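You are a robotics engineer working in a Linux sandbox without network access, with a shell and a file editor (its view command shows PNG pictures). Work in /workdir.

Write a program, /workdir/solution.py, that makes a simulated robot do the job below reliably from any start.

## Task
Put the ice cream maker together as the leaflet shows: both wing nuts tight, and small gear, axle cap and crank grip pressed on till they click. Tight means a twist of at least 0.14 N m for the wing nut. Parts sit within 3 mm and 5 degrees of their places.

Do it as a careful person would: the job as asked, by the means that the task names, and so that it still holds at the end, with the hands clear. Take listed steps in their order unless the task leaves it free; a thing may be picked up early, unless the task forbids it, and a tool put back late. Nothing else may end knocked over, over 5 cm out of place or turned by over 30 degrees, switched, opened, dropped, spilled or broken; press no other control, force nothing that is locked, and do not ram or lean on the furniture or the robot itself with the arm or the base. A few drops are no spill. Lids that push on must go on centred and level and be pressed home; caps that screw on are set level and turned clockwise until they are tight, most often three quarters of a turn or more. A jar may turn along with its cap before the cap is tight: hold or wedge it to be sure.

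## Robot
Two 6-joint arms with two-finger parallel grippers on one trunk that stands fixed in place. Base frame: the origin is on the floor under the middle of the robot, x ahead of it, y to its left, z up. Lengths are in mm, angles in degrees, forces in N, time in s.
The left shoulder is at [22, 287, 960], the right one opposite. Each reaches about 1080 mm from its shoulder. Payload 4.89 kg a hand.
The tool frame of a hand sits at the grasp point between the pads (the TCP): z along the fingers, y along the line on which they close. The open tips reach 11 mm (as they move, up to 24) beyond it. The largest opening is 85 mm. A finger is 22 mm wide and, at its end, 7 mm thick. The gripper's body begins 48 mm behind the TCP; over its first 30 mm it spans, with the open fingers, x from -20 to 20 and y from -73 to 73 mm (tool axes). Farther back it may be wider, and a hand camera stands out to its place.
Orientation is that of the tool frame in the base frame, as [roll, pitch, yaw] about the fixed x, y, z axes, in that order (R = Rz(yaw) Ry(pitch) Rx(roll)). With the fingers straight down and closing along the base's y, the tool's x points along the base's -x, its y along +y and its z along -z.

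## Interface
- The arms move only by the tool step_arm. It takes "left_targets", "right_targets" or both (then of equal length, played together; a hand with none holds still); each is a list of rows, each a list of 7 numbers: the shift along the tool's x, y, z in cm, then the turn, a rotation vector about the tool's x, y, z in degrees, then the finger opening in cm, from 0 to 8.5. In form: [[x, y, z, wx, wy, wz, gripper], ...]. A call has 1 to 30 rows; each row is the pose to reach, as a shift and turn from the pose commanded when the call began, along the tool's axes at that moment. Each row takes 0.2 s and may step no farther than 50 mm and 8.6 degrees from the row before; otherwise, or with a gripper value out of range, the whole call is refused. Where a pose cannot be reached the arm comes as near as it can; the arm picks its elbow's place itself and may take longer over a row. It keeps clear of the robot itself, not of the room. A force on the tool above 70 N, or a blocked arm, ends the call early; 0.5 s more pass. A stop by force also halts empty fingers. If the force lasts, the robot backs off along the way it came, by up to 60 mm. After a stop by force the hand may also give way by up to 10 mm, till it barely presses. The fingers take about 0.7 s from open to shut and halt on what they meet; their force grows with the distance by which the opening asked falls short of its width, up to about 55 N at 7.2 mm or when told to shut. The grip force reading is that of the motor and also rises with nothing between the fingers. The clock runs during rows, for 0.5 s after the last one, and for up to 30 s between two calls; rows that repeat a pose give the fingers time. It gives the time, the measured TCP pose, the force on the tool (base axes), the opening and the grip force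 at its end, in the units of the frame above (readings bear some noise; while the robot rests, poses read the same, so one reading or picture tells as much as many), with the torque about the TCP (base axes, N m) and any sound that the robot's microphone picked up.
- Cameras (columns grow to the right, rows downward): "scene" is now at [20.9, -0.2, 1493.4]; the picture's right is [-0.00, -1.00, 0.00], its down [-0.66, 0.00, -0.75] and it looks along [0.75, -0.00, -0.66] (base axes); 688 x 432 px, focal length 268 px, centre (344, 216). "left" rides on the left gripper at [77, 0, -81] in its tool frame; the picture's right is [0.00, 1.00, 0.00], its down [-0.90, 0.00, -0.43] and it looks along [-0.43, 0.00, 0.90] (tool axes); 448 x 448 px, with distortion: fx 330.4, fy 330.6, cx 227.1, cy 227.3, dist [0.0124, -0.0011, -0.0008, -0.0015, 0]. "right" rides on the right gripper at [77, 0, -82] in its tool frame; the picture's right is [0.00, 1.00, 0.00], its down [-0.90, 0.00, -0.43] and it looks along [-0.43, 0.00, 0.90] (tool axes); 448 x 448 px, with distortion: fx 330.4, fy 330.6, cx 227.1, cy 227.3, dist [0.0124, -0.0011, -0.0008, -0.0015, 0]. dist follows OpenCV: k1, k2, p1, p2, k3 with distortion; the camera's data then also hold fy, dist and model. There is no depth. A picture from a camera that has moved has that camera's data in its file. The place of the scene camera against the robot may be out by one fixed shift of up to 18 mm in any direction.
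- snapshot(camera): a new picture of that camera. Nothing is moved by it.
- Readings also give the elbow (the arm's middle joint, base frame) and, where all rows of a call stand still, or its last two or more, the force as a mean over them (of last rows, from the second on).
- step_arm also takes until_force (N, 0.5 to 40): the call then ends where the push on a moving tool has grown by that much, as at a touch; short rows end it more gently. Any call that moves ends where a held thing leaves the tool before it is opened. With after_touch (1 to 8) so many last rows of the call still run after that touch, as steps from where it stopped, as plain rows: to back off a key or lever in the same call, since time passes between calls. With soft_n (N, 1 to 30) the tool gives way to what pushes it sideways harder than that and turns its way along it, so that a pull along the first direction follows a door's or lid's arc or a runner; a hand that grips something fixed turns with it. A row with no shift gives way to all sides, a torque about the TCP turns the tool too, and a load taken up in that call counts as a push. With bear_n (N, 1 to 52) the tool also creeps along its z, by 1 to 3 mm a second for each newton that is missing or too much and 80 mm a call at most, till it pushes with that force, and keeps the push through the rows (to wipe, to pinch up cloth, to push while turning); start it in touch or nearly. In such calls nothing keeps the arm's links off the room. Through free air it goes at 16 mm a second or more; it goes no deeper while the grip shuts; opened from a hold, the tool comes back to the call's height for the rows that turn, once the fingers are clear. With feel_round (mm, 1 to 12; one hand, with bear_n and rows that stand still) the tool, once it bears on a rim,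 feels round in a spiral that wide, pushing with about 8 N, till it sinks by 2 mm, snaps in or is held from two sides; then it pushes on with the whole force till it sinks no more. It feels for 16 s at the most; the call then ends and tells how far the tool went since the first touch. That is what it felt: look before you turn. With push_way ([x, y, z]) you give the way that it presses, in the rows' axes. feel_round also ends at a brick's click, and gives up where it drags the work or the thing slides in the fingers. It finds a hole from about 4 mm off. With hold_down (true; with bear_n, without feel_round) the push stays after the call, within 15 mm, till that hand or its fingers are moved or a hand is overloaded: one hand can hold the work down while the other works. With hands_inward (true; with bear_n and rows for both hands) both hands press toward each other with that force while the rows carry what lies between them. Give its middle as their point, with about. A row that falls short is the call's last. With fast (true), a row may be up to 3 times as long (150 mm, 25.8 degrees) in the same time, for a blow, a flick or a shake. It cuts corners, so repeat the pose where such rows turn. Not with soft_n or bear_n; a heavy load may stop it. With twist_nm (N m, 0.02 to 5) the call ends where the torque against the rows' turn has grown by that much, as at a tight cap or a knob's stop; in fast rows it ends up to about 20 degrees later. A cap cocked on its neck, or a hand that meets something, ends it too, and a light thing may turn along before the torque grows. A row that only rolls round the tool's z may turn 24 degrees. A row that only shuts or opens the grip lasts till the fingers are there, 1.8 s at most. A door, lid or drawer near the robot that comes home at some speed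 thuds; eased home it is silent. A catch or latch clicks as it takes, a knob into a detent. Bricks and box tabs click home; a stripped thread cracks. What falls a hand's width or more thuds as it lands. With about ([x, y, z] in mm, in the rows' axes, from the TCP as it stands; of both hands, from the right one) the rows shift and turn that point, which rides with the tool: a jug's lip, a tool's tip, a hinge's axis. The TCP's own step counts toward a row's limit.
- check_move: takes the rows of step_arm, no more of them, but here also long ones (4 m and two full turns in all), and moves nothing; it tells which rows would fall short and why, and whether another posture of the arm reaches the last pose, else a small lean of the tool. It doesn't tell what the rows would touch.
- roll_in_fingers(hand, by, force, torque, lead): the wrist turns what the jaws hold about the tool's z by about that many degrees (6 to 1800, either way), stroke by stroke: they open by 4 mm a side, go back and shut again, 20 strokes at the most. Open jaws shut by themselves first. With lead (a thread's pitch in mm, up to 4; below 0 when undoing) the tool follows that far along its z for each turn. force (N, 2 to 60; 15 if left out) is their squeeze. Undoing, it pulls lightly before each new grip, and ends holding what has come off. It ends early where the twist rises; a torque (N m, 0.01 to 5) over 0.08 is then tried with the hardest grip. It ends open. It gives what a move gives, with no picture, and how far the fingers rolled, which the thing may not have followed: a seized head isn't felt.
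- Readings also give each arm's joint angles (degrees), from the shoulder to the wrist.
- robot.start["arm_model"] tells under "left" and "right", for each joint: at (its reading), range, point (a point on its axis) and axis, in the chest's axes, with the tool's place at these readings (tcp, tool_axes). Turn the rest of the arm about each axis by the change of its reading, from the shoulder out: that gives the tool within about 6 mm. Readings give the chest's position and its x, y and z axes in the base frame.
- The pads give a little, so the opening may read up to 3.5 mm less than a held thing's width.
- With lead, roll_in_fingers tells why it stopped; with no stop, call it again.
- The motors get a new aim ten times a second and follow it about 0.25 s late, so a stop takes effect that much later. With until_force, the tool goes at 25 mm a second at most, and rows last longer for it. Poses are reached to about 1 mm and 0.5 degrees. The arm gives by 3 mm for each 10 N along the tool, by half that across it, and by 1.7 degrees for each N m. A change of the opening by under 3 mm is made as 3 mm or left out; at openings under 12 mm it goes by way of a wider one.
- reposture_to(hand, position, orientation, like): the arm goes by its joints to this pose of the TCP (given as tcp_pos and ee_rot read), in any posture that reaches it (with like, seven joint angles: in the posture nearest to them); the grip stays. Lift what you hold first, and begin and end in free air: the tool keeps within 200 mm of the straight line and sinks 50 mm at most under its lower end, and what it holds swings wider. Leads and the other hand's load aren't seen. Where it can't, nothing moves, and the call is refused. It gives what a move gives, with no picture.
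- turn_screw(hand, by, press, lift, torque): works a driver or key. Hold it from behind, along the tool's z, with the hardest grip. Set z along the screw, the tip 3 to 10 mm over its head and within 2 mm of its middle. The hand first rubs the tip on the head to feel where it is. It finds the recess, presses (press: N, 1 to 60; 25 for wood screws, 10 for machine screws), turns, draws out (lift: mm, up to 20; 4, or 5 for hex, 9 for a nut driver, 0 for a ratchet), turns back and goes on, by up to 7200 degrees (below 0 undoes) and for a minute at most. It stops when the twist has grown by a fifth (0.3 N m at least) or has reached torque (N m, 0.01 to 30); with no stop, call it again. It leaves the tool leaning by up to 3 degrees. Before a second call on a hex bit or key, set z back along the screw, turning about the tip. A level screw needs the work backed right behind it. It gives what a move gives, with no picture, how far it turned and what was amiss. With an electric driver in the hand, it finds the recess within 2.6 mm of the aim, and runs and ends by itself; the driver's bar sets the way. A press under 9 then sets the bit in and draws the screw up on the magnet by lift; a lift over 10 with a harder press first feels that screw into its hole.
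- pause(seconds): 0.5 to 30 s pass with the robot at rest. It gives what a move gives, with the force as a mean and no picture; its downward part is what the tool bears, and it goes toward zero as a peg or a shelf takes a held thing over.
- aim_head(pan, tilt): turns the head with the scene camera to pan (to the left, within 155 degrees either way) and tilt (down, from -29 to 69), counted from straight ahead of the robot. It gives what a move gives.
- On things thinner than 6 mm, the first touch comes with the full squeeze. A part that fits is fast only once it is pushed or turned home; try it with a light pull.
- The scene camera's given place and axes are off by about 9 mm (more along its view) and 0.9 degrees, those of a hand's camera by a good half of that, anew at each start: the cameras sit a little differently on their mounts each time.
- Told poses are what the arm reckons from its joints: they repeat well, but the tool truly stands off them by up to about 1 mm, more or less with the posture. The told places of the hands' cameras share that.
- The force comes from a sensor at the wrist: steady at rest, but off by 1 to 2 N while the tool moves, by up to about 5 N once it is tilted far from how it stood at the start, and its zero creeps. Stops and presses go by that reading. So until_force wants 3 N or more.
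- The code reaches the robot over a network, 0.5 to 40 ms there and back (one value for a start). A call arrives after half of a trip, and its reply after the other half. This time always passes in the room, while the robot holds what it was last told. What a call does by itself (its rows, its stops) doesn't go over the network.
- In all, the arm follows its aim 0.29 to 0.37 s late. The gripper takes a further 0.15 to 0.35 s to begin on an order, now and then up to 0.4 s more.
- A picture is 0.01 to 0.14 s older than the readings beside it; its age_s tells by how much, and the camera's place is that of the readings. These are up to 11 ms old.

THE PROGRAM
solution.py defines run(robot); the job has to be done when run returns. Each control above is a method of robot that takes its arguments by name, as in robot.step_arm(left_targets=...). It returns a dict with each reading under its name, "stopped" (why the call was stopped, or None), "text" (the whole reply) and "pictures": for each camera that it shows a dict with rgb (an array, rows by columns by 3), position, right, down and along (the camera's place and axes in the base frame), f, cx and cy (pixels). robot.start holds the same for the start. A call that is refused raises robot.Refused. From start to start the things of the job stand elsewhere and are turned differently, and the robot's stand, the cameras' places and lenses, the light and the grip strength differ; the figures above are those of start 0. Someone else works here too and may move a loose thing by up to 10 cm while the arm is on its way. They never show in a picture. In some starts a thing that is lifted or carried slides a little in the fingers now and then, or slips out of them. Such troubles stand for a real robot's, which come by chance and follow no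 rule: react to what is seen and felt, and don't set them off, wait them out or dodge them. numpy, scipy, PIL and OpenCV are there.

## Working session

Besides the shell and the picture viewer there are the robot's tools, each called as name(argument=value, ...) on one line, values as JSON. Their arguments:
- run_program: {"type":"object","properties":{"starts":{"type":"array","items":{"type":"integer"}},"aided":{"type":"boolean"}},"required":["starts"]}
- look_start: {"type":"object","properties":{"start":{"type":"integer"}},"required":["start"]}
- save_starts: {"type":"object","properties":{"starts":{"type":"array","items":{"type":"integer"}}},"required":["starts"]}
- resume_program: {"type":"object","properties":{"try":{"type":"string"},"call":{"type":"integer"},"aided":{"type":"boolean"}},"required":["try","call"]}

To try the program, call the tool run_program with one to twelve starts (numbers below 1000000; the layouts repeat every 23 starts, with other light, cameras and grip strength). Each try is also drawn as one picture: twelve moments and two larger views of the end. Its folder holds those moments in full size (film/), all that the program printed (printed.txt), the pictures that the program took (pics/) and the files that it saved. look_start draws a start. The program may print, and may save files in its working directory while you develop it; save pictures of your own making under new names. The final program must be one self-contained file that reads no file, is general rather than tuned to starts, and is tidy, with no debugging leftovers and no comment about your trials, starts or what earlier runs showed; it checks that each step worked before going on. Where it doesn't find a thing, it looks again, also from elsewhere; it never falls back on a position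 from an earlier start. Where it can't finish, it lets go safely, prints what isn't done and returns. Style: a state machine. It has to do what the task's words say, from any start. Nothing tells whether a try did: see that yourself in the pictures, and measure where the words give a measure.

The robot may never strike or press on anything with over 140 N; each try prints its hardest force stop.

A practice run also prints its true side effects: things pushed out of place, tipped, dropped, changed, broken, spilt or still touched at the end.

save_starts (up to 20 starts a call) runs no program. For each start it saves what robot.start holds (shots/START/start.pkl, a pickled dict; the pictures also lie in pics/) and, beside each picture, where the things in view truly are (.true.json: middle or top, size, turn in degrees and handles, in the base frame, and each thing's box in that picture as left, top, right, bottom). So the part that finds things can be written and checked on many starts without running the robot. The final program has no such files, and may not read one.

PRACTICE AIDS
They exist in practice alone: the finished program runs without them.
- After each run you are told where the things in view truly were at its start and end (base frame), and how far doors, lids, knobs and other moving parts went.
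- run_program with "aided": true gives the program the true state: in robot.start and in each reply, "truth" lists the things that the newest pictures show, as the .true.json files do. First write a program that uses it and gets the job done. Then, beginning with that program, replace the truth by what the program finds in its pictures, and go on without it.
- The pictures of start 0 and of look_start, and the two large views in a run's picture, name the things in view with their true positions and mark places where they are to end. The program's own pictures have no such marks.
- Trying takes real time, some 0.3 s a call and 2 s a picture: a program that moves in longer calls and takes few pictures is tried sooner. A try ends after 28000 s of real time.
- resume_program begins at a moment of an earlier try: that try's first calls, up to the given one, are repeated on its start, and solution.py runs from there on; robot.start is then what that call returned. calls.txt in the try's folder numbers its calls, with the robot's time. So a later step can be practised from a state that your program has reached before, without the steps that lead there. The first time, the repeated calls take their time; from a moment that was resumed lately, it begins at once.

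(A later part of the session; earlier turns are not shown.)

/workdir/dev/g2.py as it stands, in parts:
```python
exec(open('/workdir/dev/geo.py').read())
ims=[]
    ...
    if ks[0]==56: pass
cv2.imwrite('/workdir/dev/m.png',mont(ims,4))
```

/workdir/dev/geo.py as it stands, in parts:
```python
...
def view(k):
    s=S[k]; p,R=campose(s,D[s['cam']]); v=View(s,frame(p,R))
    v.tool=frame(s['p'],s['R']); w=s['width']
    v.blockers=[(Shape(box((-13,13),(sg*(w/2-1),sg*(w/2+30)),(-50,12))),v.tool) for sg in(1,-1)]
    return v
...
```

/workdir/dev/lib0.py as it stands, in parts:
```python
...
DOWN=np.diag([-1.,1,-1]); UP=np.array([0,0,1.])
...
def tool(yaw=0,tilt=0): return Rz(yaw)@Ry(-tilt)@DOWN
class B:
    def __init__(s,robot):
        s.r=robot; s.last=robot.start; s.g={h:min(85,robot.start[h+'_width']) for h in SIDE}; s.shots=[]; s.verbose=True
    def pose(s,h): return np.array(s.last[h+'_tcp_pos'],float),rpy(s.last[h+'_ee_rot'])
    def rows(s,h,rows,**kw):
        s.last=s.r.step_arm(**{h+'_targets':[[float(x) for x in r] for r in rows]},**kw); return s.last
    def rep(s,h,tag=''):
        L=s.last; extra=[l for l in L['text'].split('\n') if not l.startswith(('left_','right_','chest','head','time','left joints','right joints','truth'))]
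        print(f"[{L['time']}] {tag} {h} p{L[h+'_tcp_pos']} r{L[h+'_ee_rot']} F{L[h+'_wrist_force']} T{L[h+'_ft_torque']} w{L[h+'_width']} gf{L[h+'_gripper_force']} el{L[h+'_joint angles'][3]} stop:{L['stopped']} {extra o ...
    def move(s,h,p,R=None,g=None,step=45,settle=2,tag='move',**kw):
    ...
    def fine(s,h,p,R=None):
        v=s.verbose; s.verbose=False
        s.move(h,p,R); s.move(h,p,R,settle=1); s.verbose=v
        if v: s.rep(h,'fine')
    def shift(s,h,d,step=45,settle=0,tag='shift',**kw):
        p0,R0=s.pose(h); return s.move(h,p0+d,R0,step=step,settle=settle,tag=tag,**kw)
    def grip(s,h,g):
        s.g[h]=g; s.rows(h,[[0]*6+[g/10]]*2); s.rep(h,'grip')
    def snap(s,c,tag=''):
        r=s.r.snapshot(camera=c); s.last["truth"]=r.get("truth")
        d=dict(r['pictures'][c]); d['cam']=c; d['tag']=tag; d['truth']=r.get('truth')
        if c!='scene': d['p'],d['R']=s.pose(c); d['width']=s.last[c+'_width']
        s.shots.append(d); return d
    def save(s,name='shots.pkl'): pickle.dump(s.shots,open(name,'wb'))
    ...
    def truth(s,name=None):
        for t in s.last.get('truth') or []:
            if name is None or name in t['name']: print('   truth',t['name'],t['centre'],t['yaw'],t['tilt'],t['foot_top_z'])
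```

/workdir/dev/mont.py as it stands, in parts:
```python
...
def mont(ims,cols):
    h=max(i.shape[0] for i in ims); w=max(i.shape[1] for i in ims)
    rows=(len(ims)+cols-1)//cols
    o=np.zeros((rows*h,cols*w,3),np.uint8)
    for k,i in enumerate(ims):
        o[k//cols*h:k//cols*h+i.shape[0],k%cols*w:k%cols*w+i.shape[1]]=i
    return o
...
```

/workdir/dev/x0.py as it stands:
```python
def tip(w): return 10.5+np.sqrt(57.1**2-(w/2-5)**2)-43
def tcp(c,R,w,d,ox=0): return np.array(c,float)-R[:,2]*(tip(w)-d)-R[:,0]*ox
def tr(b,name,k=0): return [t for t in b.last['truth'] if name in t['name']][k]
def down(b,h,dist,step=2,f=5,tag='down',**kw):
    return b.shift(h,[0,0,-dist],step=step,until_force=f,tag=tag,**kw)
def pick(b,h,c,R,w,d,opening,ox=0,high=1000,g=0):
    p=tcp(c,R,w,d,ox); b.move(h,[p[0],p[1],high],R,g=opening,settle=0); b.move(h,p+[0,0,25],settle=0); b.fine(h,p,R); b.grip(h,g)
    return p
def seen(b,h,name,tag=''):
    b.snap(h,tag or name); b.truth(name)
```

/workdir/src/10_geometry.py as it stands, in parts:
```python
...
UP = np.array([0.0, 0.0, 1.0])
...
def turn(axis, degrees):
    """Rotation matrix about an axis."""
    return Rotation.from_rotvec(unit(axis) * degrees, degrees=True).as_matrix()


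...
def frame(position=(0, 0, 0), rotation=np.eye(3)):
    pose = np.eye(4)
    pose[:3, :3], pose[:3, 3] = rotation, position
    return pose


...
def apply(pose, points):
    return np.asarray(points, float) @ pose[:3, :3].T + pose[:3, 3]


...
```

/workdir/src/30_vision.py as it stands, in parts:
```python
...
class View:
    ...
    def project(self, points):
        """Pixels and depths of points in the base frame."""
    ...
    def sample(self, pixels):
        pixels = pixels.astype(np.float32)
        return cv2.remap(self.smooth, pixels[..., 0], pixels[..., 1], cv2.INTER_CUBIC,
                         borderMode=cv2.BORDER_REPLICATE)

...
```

```bash
cd /workdir
python3 - <<'E'
s=open('/workdir/dev/lib0.py').read()
s=s.replace("class B:","_f=open('log.txt','w') if __name__!='lib0' else None\ndef print(*a): _f.write(' '.join(map(str,a))+'\\n'); _f.flush()\nclass B:")
s=s.replace("""if not l.startswith(('left_','right_','chest','head','time','left joints','right joints','truth'))]""","""if not l.startswith(('left_','right_','chest','head','time','left joints','right joints','truth','stopped in row'))]""")
s=s.replace("""stop:{L['stopped']} {extra or ''}")""","""{(L['stopped'] or '')[8:75]} {extra or ''}".replace(', ',','))""")
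s=s.replace("""print(f"[{L['time']}] {tag} {h} p""","""print(f"[{L['time']}] {tag} p""")
s=s.replace("if name is None or name in t['name']:","if name is None or t['name'].endswith(name):")
open('/workdir/dev/lib0.py','w').write(s)
s=open('/workdir/dev/x0.py').read()
s=s.replace("10.5+np.sqrt(57.1**2-(w/2-5)**2)-43","24-13*((w-10)/75)**2")
s=s.replace("b.move(h,[p[0],p[1],high],R,g=opening,settle=0); b.move(h,p+[0,0,25],settle=0); b.fine(h,p,R)","b.verbose=False; b.move(h,[p[0],p[1],high],R,g=opening,settle=0); b.move(h,p+[0,0,25],R,settle=0); b.move(h,p,R); b.verbose=True")
open('/workdir/dev/x0.py','w').write(s)
E
cat dev/lib0.py dev/x0.py > solution.py; cat >> solution.py <<'E'
def run(robot):
    b=B(robot); h='left'; Z=np.array([0,0,1.])
    p=np.array([850,290,900.]); R=tool(0,15)
    b.move(h,p,R,g=40)
    for k in range(2): b.rows(h,[[0]*6+[4]]); b.rep(h,'zero')
    for k in range(3): b.move(h,p,R,settle=1)
    for k in range(3): b.rows(h,[[0,0.03,0,0,0,0,4]]*2); b.rep(h,'y+.3')
    b.rows(h,[[0,0.5,0,0,0,0,4]]*2); b.rep(h,'y+5'); b.rows(h,[[0,-0.5,0,0,0,0,4]]*2); b.rep(h,'y-5')
    b.snap(h); t=tr(b,'cover'); c=np.array(t['centre']); c[2]=778
    p=pick(b,h,c,R,22,3.6,40,high=850)
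    b.move(h,p+[0,0,160],R); q=p+[840-c[0],-c[1],85]; b.move(h,q+[0,0,75],R); b.move(h,q+[0,0,58],R); seen(b,h,'cover'); b.truth('dasher')
    down(b,h,62,3); seen(b,h,'cover'); b.truth('dasher'); b.grip(h,40); b.shift(h,[0,0,90]); seen(b,h,'cover'); b.truth('dasher')
    b.move(h,[650,250,1000],DOWN)
    h='right'; R=tool(0,25); b.move(h,[850,-230,900],R,g=30); b.snap(h); t=tr(b,'bridge'); b.truth('bridge')
    c=np.array([t['centre'][0]-21.5+57,t['centre'][1],767+24.]); p=pick(b,h,c,R,9.4,10,30,high=880)
    b.move(h,p+[0,0,145],R); seen(b,h,'bridge'); q=p+[840+57-c[0],-c[1],99.5]; b.move(h,q+[0,0,45],R); b.move(h,q+[0,0,34],R); seen(b,h,'bridge')
    down(b,h,38,2.5); seen(b,h,'bridge'); b.grip(h,30); b.shift(h,[0,0,70]); seen(b,h,'bridge'); b.truth('tub'); b.truth('dasher')
    b.move(h,[650,-300,1020],DOWN)
    b.save()
E
python3 dev/mock.py 27 | grep -v '^\[\|truth'
cat > dev/g3.py <<'E'
exec(open('/workdir/dev/geo.py').read())
ims=[]
for k,T,ax in [(64,frame((619.7,-199.9,999.9),turn(UP,90)@np.diag([-1.,1,-1])),1),(65,frame((619.7,-199.9,999.9),turn(UP,90)@np.diag([-1.,1,-1])),1),(66,frame((619.7,-199.9,999.9),turn(UP,90)@np.diag([-1.,1,-1])),1),(59,frame((620,-200,1000),np.diag([-1.,1,-1])),0)]:
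    v=view(k); a,z=np.meshgrid(np.arange(-110,110,0.5),np.arange(-220,40,0.5)); X=np.zeros(a.shape+(3,)); X[...,ax]=a; X[...,2]=z
    if ax==1: X[...,0]=0
    px,_=v.project(apply(T,X)); im=(255*(np.clip(v.sample(px),0,255)/255)**0.55).astype(np.uint8)[...,::-1].copy()
    for g in range(-100,101,20): cv2.line(im,(220+2*g,0),(220+2*g,520),(255,0,255) if g==0 else (0,255,255),1) if g%40==0 else None; cv2.putText(im,str(g),(208+2*g,515),0,.35,(0,0,255),1)
    for g in range(-220,41,20): cv2.line(im,(0,440+2*g),(440,440+2*g),(255,0,255) if g==0 else (0,255,255),1); cv2.putText(im,str(g),(0,438+2*g),0,.35,(0,0,255),1)
    ims.append(im)
cv2.imwrite('/workdir/dev/m.png',mont(ims,4))
E
python3 dev/g3.py
```

```text
calls 43 time 48.4
```

resume_program(try="007_start27", call=44, aided=true)

```text
start 27: the program ran to its end; ended at 111 s after 43 calls; force stops 0; side effects: none; picture: runs/008_start27/film.png
truly, at the start (base frame, mm): cream can middle [837.0, 172.0, 798.0], turned 26.0 degrees; dasher middle [725.0, 170.0, 820.0], turned -90.0 degrees; can cover middle [870.0, 290.0, 770.0], turned -90.0 degrees; gear bridge middle [861.0, -230.0, 786.0], turned -90.0 degrees; flanged bush middle [791.0, 411.0, 767.0], turned 78.0 degrees; wheel spacer middle [882.0, 378.0, 763.0], turned 116.0 degrees; crank wheel middle [715.0, -180.0, 774.0], turned -90.0 degrees; wing nut middle [728.0, 88.0, 766.0], turned -145.0 degrees; wing nut middle [644.0, 173.0, 768.0], turned -49.0 degrees; small gear middle [833.0, -382.0, 764.0], turned -162.0 degrees; axle cap middle [680.0, -285.0, 767.0], turned -90.0 degrees; crank grip middle [700.0, -329.0, 770.0], turned 176.0 degrees; ice cream maker work board middle [790.0, 0.0, 774.0], turned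 -90.0 degrees
truly, at the end (base frame, mm): cream can middle [839.0, 0.0, 810.0], turned 23.0 degrees; dasher middle [840.0, 0.0, 835.0], turned -90.0 degrees; can cover middle [840.0, 0.0, 854.0], turned -90.0 degrees; gear bridge middle [861.0, 1.0, 886.0], turned -90.0 degrees; flanged bush middle [791.0, 411.0, 767.0], turned 78.0 degrees; wheel spacer middle [882.0, 378.0, 763.0], turned 116.0 degrees; crank wheel middle [715.0, -180.0, 774.0], turned -90.0 degrees; wing nut middle [726.0, 87.0, 766.0], turned -145.0 degrees; wing nut middle [644.0, 173.0, 768.0], turned -49.0 degrees; small gear middle [833.0, -382.0, 764.0], turned -161.0 degrees; axle cap middle [680.0, -285.0, 767.0], turned -90.0 degrees; crank grip middle [700.0, -334.0, 770.0], turned -106.0 degrees; ice cream maker tub middle [840.0, 0.0, 824.0], turned -90.0 degrees; ice cream maker work board middle [790.0, 0.0, 774.0], turned -90.0 degrees
```

```bash
cd /workdir; d=$(ls -d runs/008*); cat $d/log.txt; tail -n1 $d/calls.txt
```

```text
[57.6] move p[849.5,290.1,900.7] r[179.7,15.0,179.9] F[0.1,-0.1,-0.5] T[0.0,-0.05,0.01] w40.3 gf0.1 el75.3  
[58.4] zero p[849.5,289.8,900.8] r[179.7,15.0,179.9] F[-0.1,-0.2,-0.4] T[0.01,-0.06,0.02] w40.3 gf0.0 el75.3  
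[59.2] zero p[849.5,289.8,900.8] r[179.7,15.0,179.9] F[0.0,-0.1,-0.6] T[0.0,-0.05,0.02] w40.3 gf0.0 el75.3  
[60.2] move p[850.5,290.2,899.9] r[-179.8,15.1,-180.0] F[0.0,-0.1,-0.3] T[0.01,-0.04,0.02] w40.3 gf0.1 el75.3  
[61.3] move p[849.4,290.3,900.1] r[-179.8,15.1,-180.0] F[0.2,0.1,-0.2] T[-0.01,0.0,0.01] w40.3 gf0.0 el75.5  
[62.3] move p[850.5,289.9,899.8] r[179.7,15.0,-179.6] F[0.2,0.0,-0.5] T[0.01,0.0,0.01] w40.3 gf0.1 el75.2  
[63.3] y+.3 p[850.6,289.9,899.9] r[179.7,15.0,-179.6] F[0.2,0.0,-0.5] T[-0.01,0.01,0.01] w40.3 gf0.1 el75.2  
[64.4] y+.3 p[850.6,289.9,899.9] r[179.7,15.0,-179.6] F[0.3,-0.1,-0.5] T[0.01,0.02,0.0] w40.3 gf0.1 el75.2  
[65.4] y+.3 p[850.6,289.9,899.9] r[179.7,15.0,-179.6] F[0.3,0.0,-0.4] T[0.01,0.02,0.0] w40.3 gf0.0 el75.2  
[66.4] y+5 p[850.9,295.4,899.8] r[179.7,15.0,-179.6] F[0.2,-0.5,-0.1] T[0.05,0.02,0.01] w40.3 gf0.1 el75.3  
[67.5] y-5 p[850.1,291.2,899.6] r[179.7,15.0,-179.6] F[0.2,0.4,-0.5] T[-0.03,0.01,-0.01] w40.3 gf0.1 el75.3  
[72.4] grip p[864.9,289.6,797.6] r[-179.8,15.0,180.0] F[-0.2,-0.1,0.3] T[-0.03,0.01,0.0] w24.1 gf54.7 el75.5  
[74.2] move p[865.1,289.6,957.8] r[-179.8,15.0,180.0] F[0.3,-0.3,-0.5] T[0.04,0.03,0.01] w24.1 gf55.1 el68.1  
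[76.7] move p[834.9,0.3,955.8] r[179.9,14.9,179.9] F[0.2,0.1,-1.2] T[-0.01,-0.02,-0.02] w24.1 gf55.0 el47.5  
[77.9] move p[834.7,0.2,940.8] r[179.9,14.9,179.9] F[0.2,-0.3,-0.8] T[0.05,-0.01,0.02] w24.1 gf54.7 el48.9  
   truth can cover [840.0, 1.0, 913.0] -90.0 0 [902.0, 924.0]
   truth dasher [839.0, -1.0, 835.0] -90.0 0 [774.0, 895.0]
[83.0] down p[835.3,0.1,881.3] r[-179.9,15.0,179.9] F[-0.4,-0.1,1.2] T[0.01,0.02,0.05] w24.1 gf54.7 el53.2 in row 21 (left hand): the force on the tool changed by as much as  
   truth can cover [840.0, 0.0, 854.0] -90.0 0 [843.0, 864.0]
   truth dasher [840.0, 0.0, 835.0] -90.0 0 [774.0, 895.0]
[84.7] grip p[835.3,0.1,881.3] r[-179.9,15.0,179.9] F[0.0,0.1,0.5] T[-0.02,0.03,0.03] w39.6 gf0.0 el53.2  
[85.8] shift p[835.0,0.3,970.4] r[-179.9,14.9,179.9] F[0.3,0.1,-0.7] T[0.0,0.0,0.0] w39.6 gf0.0 el46.2  
   truth can cover [840.0, 0.0, 854.0] -90.0 0 [843.0, 864.0]
   truth dasher [840.0, 0.0, 835.0] -90.0 0 [774.0, 895.0]
[88.2] move p[648.5,248.5,1001.2] r[180.0,0.2,-180.0] F[-0.2,-0.4,0.3] T[0.07,-0.08,-0.02] w39.6 gf0.2 el91.2  
[90.8] move p[850.5,-231.0,899.9] r[-179.9,25.0,-179.8] F[-1.6,1.0,0.2] T[-0.12,-0.26,-0.07] w30.0 gf0.0 el81.0  
   truth gear bridge [862.0, -230.0, 786.0] -90.0 0 [767.0, 806.0]
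[95.8] grip p[891.6,-230.3,804.0] r[179.6,25.0,180.0] F[-2.1,0.9,0.5] T[-0.17,-0.23,-0.09] w10.0 gf54.4 el74.4  
[97.7] move p[891.6,-230.4,948.2] r[180.0,25.2,179.8] F[-1.8,0.3,-1.0] T[-0.04,-0.32,-0.04] w10.0 gf54.2 el69.6  
   truth gear bridge [861.0, -229.0, 930.0] -90.0 0 [910.0, 950.0]
[99.9] move p[890.9,0.5,948.3] r[-180.0,25.1,-179.8] F[-0.3,0.4,-1.1] T[-0.02,-0.13,-0.04] w10.0 gf55.1 el44.1  
[101.2] move p[891.5,-0.7,936.9] r[-179.9,24.6,179.7] F[-1.7,0.5,0.0] T[-0.05,-0.24,-0.04] w10.0 gf54.9 el44.3  
   truth gear bridge [861.0, 0.0, 919.0] -90.0 0 [899.0, 940.0]
[105.2] down p[891.6,-0.3,903.7] r[179.9,24.6,179.6] F[-1.5,0.8,0.6] T[0.01,-0.24,-0.05] w10.0 gf54.8 el46.5 in row 16 (right hand): the force on the tool changed by as much as 
   truth gear bridge [861.0, 1.0, 886.0] -90.0 0 [867.0, 906.0]
[106.7] grip p[891.6,-0.3,903.6] r[179.9,24.6,179.6] F[-1.8,0.6,1.0] T[-0.07,-0.22,-0.04] w29.6 gf0.0 el46.5  
[107.7] shift p[890.7,-0.2,973.9] r[179.9,24.6,179.6] F[-0.7,1.0,-0.6] T[-0.13,-0.19,-0.1] w29.6 gf0.0 el41.3  
   truth gear bridge [861.0, 1.0, 886.0] -90.0 0 [867.0, 906.0]
   truth ice cream maker tub [840.0, 0.0, 824.0] -90.0 0 [759.0, 889.0]
   truth dasher [840.0, 0.0, 835.0] -90.0 0 [774.0, 895.0]
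[110.5] move p[650.3,-300.5,1020.1] r[-179.9,0.2,-179.9] F[-0.3,0.9,1.5] T[-0.12,-0.03,-0.03] w29.6 gf0.0 el91.1  
87 110.5 s step_arm
```

View /workdir/dev/m.png

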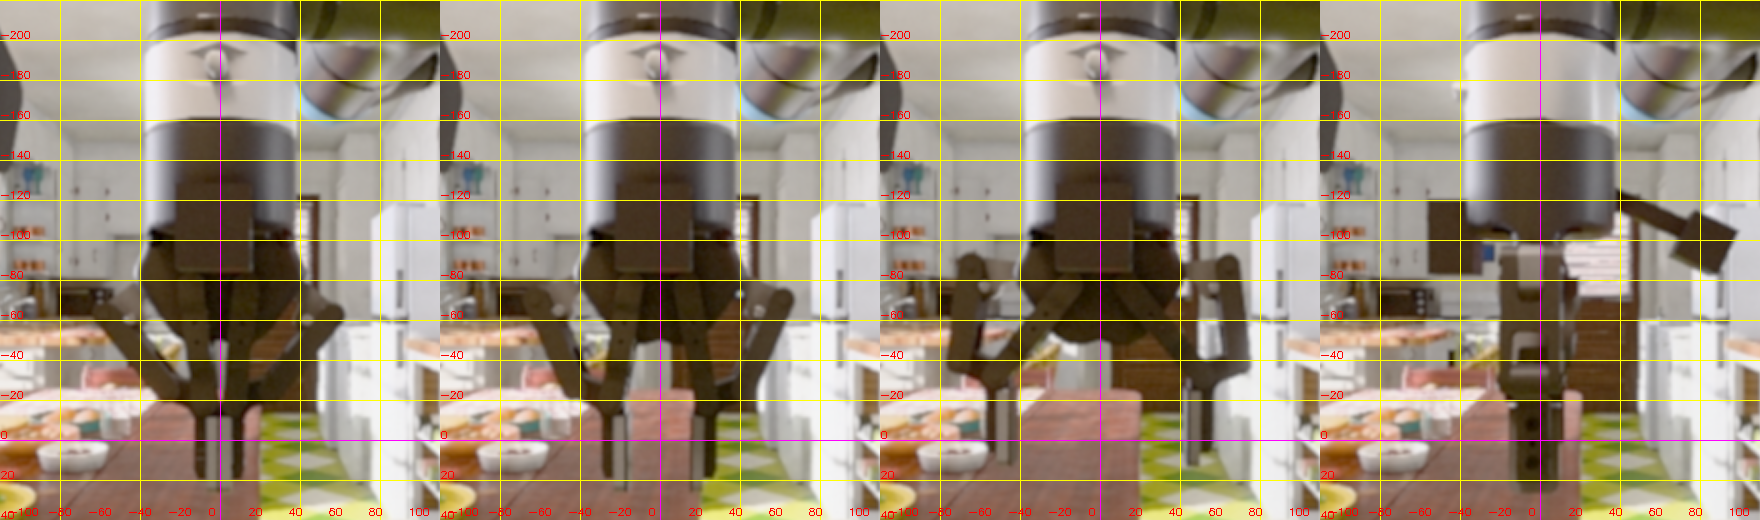

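```bash
cd /workdir; ls -la . dev src runs; cat dev/lib0.py dev/x0.py
```

```text
.:
total 44
drwxr-xr-x  8 agent agent 4096 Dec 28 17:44 .
drwxr-xr-x 22 root  root  4096 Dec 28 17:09 ..
drwxr-xr-x  2 agent agent 4096 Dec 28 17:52 dev
drwxr-xr-x  2 agent agent 4096 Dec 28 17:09 pics
drwxr-xr-x  9 agent agent 4096 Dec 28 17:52 runs
drwxr-xr-x 42 agent agent 4096 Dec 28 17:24 shots
-rw-r--r--  1 agent agent 6958 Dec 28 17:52 solution.py
drwxr-xr-x  2 agent agent 4096 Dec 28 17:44 src
drwxr-xr-x  3 agent agent 4096 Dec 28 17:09 start0

dev:
total 7056
drwxr-xr-x 2 agent agent    4096 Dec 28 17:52 .
drwxr-xr-x 8 agent agent    4096 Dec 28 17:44 ..
-rw-r--r-- 1 agent agent    1970 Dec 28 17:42 ba.py
-rw-r--r-- 1 agent agent    1690 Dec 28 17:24 base0.py
-rw-r--r-- 1 agent agent    2877 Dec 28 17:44 g1.py
-rw-r--r-- 1 agent agent    2604 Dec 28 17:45 g2.py
-rw-r--r-- 1 agent agent    1003 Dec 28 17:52 g3.py
-rw-r--r-- 1 agent agent    2876 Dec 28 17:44 geo.py
-rw-r--r-- 1 agent agent     133 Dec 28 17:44 head.py
-rw-r--r-- 1 agent agent    4992 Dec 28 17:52 lib0.py
-rw-r--r-- 1 agent agent 1240481 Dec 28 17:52 m.png
-rw-r--r-- 1 agent agent 1882505 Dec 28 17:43 m1.png
-rw-r--r-- 1 agent agent 4033388 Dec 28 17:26 m2.png
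-rw-r--r-- 1 agent agent    1923 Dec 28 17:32 mock.py
-rw-r--r-- 1 agent agent     682 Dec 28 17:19 mont.py
-rw-r--r-- 1 agent agent     879 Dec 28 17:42 show.py
-rw-r--r-- 1 agent agent     235 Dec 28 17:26 truth.py
-rw-r--r-- 1 agent agent     610 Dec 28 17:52 x0.py

runs:
total 36
drwxr-xr-x 9 agent agent 4096 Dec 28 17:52 .
drwxr-xr-x 8 agent agent 4096 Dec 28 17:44 ..
drwxr-xr-x 4 agent agent 4096 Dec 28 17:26 003_start0
drwxr-xr-x 4 agent agent 4096 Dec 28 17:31 004_start4
drwxr-xr-x 4 agent agent 4096 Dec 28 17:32 005_start4
drwxr-xr-x 4 agent agent 4096 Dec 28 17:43 006_start4
drwxr-xr-x 4 agent agent 4096 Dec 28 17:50 007_start27
drwxr-xr-x 4 agent agent 4096 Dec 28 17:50 007_start4
drwxr-xr-x 4 agent agent 4096 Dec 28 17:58 008_start27

src:
total 24
drwxr-xr-x 2 agent agent 4096 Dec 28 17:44 .
drwxr-xr-x 8 agent agent 4096 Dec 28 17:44 ..
-rw-r--r-- 1 agent agent 4318 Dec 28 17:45 10_geometry.py
-rw-r--r-- 1 agent agent 6526 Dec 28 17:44 30_vision.py
import numpy as np, cv2, pickle, time
from scipy.spatial.transform import Rotation as Rot
def rpy(r): return Rot.from_euler('xyz',r,degrees=True).as_matrix()
def Rz(a): return Rot.from_euler('z',a,degrees=True).as_matrix()
def Ry(a): return Rot.from_euler('y',a,degrees=True).as_matrix()
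def Rx(a): return Rot.from_euler('x',a,degrees=True).as_matrix()
def unit(v): return np.asarray(v,float)/np.linalg.norm(v)
DOWN=np.diag([-1.,1,-1]); UP=np.array([0,0,1.])
SIDE={'left':1,'right':-1}
def ik(h,p,R):
    s=SIDE[h]; z=R[:,2]; W=np.asarray(p)-242*z-np.array([60,420*s,960])
    r=np.hypot(W[0],W[1])
    az=np.arctan2(W[1],W[0])+s*np.arcsin(min(1,134/r))
    u=np.array([np.cos(az),np.sin(az),0]); n=np.array([-u[1],u[0],0])
    w=unit(np.cross(z,n)); V=W-100*w; a,b=V@u,V[2]
    c=(a*a+b*b-425**2-392**2)/(2*425*392)
    if abs(c)>1: return None
    e=np.arccos(c); sh=np.arctan2(a,b)-np.arctan2(392*np.sin(e),425+392*c)
    x=-R[:,0]; roll=np.arctan2(np.cross(w,x)@-z,w@x)
    return np.degrees([-s*az,sh,e,sh+e+np.arctan2(w[2],w@u),np.pi/2+s*np.arcsin(z@n),s*roll])
def fk(h,q):
    s=SIDE[h]; az,sh,e,w1,w2,roll=np.radians(q); az=-s*az
    u=np.array([np.cos(az),np.sin(az),0]); n=np.array([-u[1],u[0],0])
    el=w1-sh-e; w=np.cos(el)*u+np.sin(el)*UP; b=s*(w2-np.pi/2)
    z=np.cos(b)*np.cross(n,w)*-1*-1+np.sin(b)*n
    x=-(np.cos(s*roll)*w+np.sin(s*roll)*np.cross(-z,w))
    p=np.array([60,420*s,960])-s*134*n+425*(np.sin(sh)*u+np.cos(sh)*UP)+392*(np.sin(sh+e)*u+np.cos(sh+e)*UP)+100*w+242*z
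    return p,np.c_[x,np.cross(z,x),z]
def tool(yaw=0,tilt=0): return Rz(yaw)@Ry(-tilt)@DOWN
_f=open('log.txt','w') if __name__!='lib0' else None
def print(*a): _f.write(' '.join(map(str,a))+'\n'); _f.flush()
class B:
    def __init__(s,robot):
        s.r=robot; s.last=robot.start; s.g={h:min(85,robot.start[h+'_width']) for h in SIDE}; s.shots=[]; s.verbose=True
    def pose(s,h): return np.array(s.last[h+'_tcp_pos'],float),rpy(s.last[h+'_ee_rot'])
    def rows(s,h,rows,**kw):
        s.last=s.r.step_arm(**{h+'_targets':[[float(x) for x in r] for r in rows]},**kw); return s.last
    def rep(s,h,tag=''):
        L=s.last; extra=[l for l in L['text'].split('\n') if not l.startswith(('left_','right_','chest','head','time','left joints','right joints','truth','stopped in row'))]
        print(f"[{L['time']}] {tag} p{L[h+'_tcp_pos']} r{L[h+'_ee_rot']} F{L[h+'_wrist_force']} T{L[h+'_ft_torque']} w{L[h+'_width']} gf{L[h+'_gripper_force']} el{L[h+'_joint angles'][3]} {(L['stopped'] or '')[8:75]} {extra or ''}".replace(', ',','))
    def move(s,h,p,R=None,g=None,step=45,settle=2,tag='move',**kw):
        p=np.array(p,float)
        if g is not None: s.g[h]=g
        p0,R0=s.pose(h)
        if R is None: R=R0
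        q0,q1=ik(h,p0,R0),ik(h,p,R)
        ang=np.degrees(Rot.from_matrix(R0.T@R).magnitude())
        if ang>30 and q0 is not None and q1 is not None:
            f=lambda t: fk(h,q0+(q1-q0)*t)[1]
            ang=sum(np.degrees(Rot.from_matrix(f(t).T@f(t+.1)).magnitude()) for t in np.arange(10)/10)*1.15
        else:
            w=Rot.from_matrix(R0.T@R).as_rotvec(); f=lambda t: R0@Rot.from_rotvec(w*t).as_matrix()
        n=max(1,int(np.ceil(max(np.linalg.norm(p-p0)/step,ang/8))))
        path=[(p0+(p-p0)*k/n,f(k/n)) for k in range(1,n+1)]; path+=[path[-1]]*settle
        while path:
            part,path=path[:30],path[30:]
            s.rows(h,[[*(R0.T@(a-p0)/10),*Rot.from_matrix(R0.T@b).as_rotvec(degrees=True),s.g[h]/10] for a,b in part],**kw)
            p0,R0=part[-1]
            if s.last['stopped']: break
        if s.verbose: s.rep(h,tag)
        return s.last
    def fine(s,h,p,R=None):
        v=s.verbose; s.verbose=False
        s.move(h,p,R); s.move(h,p,R,settle=1); s.verbose=v
        if v: s.rep(h,'fine')
    def shift(s,h,d,step=45,settle=0,tag='shift',**kw):
        p0,R0=s.pose(h); return s.move(h,p0+d,R0,step=step,settle=settle,tag=tag,**kw)
    def grip(s,h,g):
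        s.g[h]=g; s.rows(h,[[0]*6+[g/10]]*2); s.rep(h,'grip')
    def snap(s,c,tag=''):
        r=s.r.snapshot(camera=c); s.last["truth"]=r.get("truth")
        d=dict(r['pictures'][c]); d['cam']=c; d['tag']=tag; d['truth']=r.get('truth')
        if c!='scene': d['p'],d['R']=s.pose(c); d['width']=s.last[c+'_width']
        s.shots.append(d); return d
    def save(s,name='shots.pkl'): pickle.dump(s.shots,open(name,'wb'))
    def look(s,h,target,dist,az=0,zen=25,roll=0,tag='',zmin=0):
        R=Rz(az)@Ry(-(zen-25.5))@DOWN
        al=R@np.array([-0.4305,0,0.9026]); R=Rot.from_rotvec(al*np.radians(roll)).as_matrix()@R
        p=np.array(target)-al*dist-R@np.array([77,0,-81.]); q=ik(h,p,R)
        if q is None or q[2]<10 or abs(q[5])>172 or p[2]<zmin: print('skip',tag,az,zen,roll,p.round()); return None
        s.move(h,p,R,settle=4,tag=tag); return s.snap(h,tag)
    def truth(s,name=None):
        for t in s.last.get('truth') or []:
            if name is None or t['name'].endswith(name): print('   truth',t['name'],t['centre'],t['yaw'],t['tilt'],t['foot_top_z'])
def tip(w): return 24-13*((w-10)/75)**2
def tcp(c,R,w,d,ox=0): return np.array(c,float)-R[:,2]*(tip(w)-d)-R[:,0]*ox
def tr(b,name,k=0): return [t for t in b.last['truth'] if name in t['name']][k]
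def down(b,h,dist,step=2,f=5,tag='down',**kw):
    return b.shift(h,[0,0,-dist],step=step,until_force=f,tag=tag,**kw)
def pick(b,h,c,R,w,d,opening,ox=0,high=1000,g=0):
    p=tcp(c,R,w,d,ox); b.verbose=False; b.move(h,[p[0],p[1],high],R,g=opening,settle=0); b.move(h,p+[0,0,25],R,settle=0); b.move(h,p,R); b.verbose=True; b.grip(h,g)
    return p
def seen(b,h,name,tag=''):
    b.snap(h,tag or name); b.truth(name)
```

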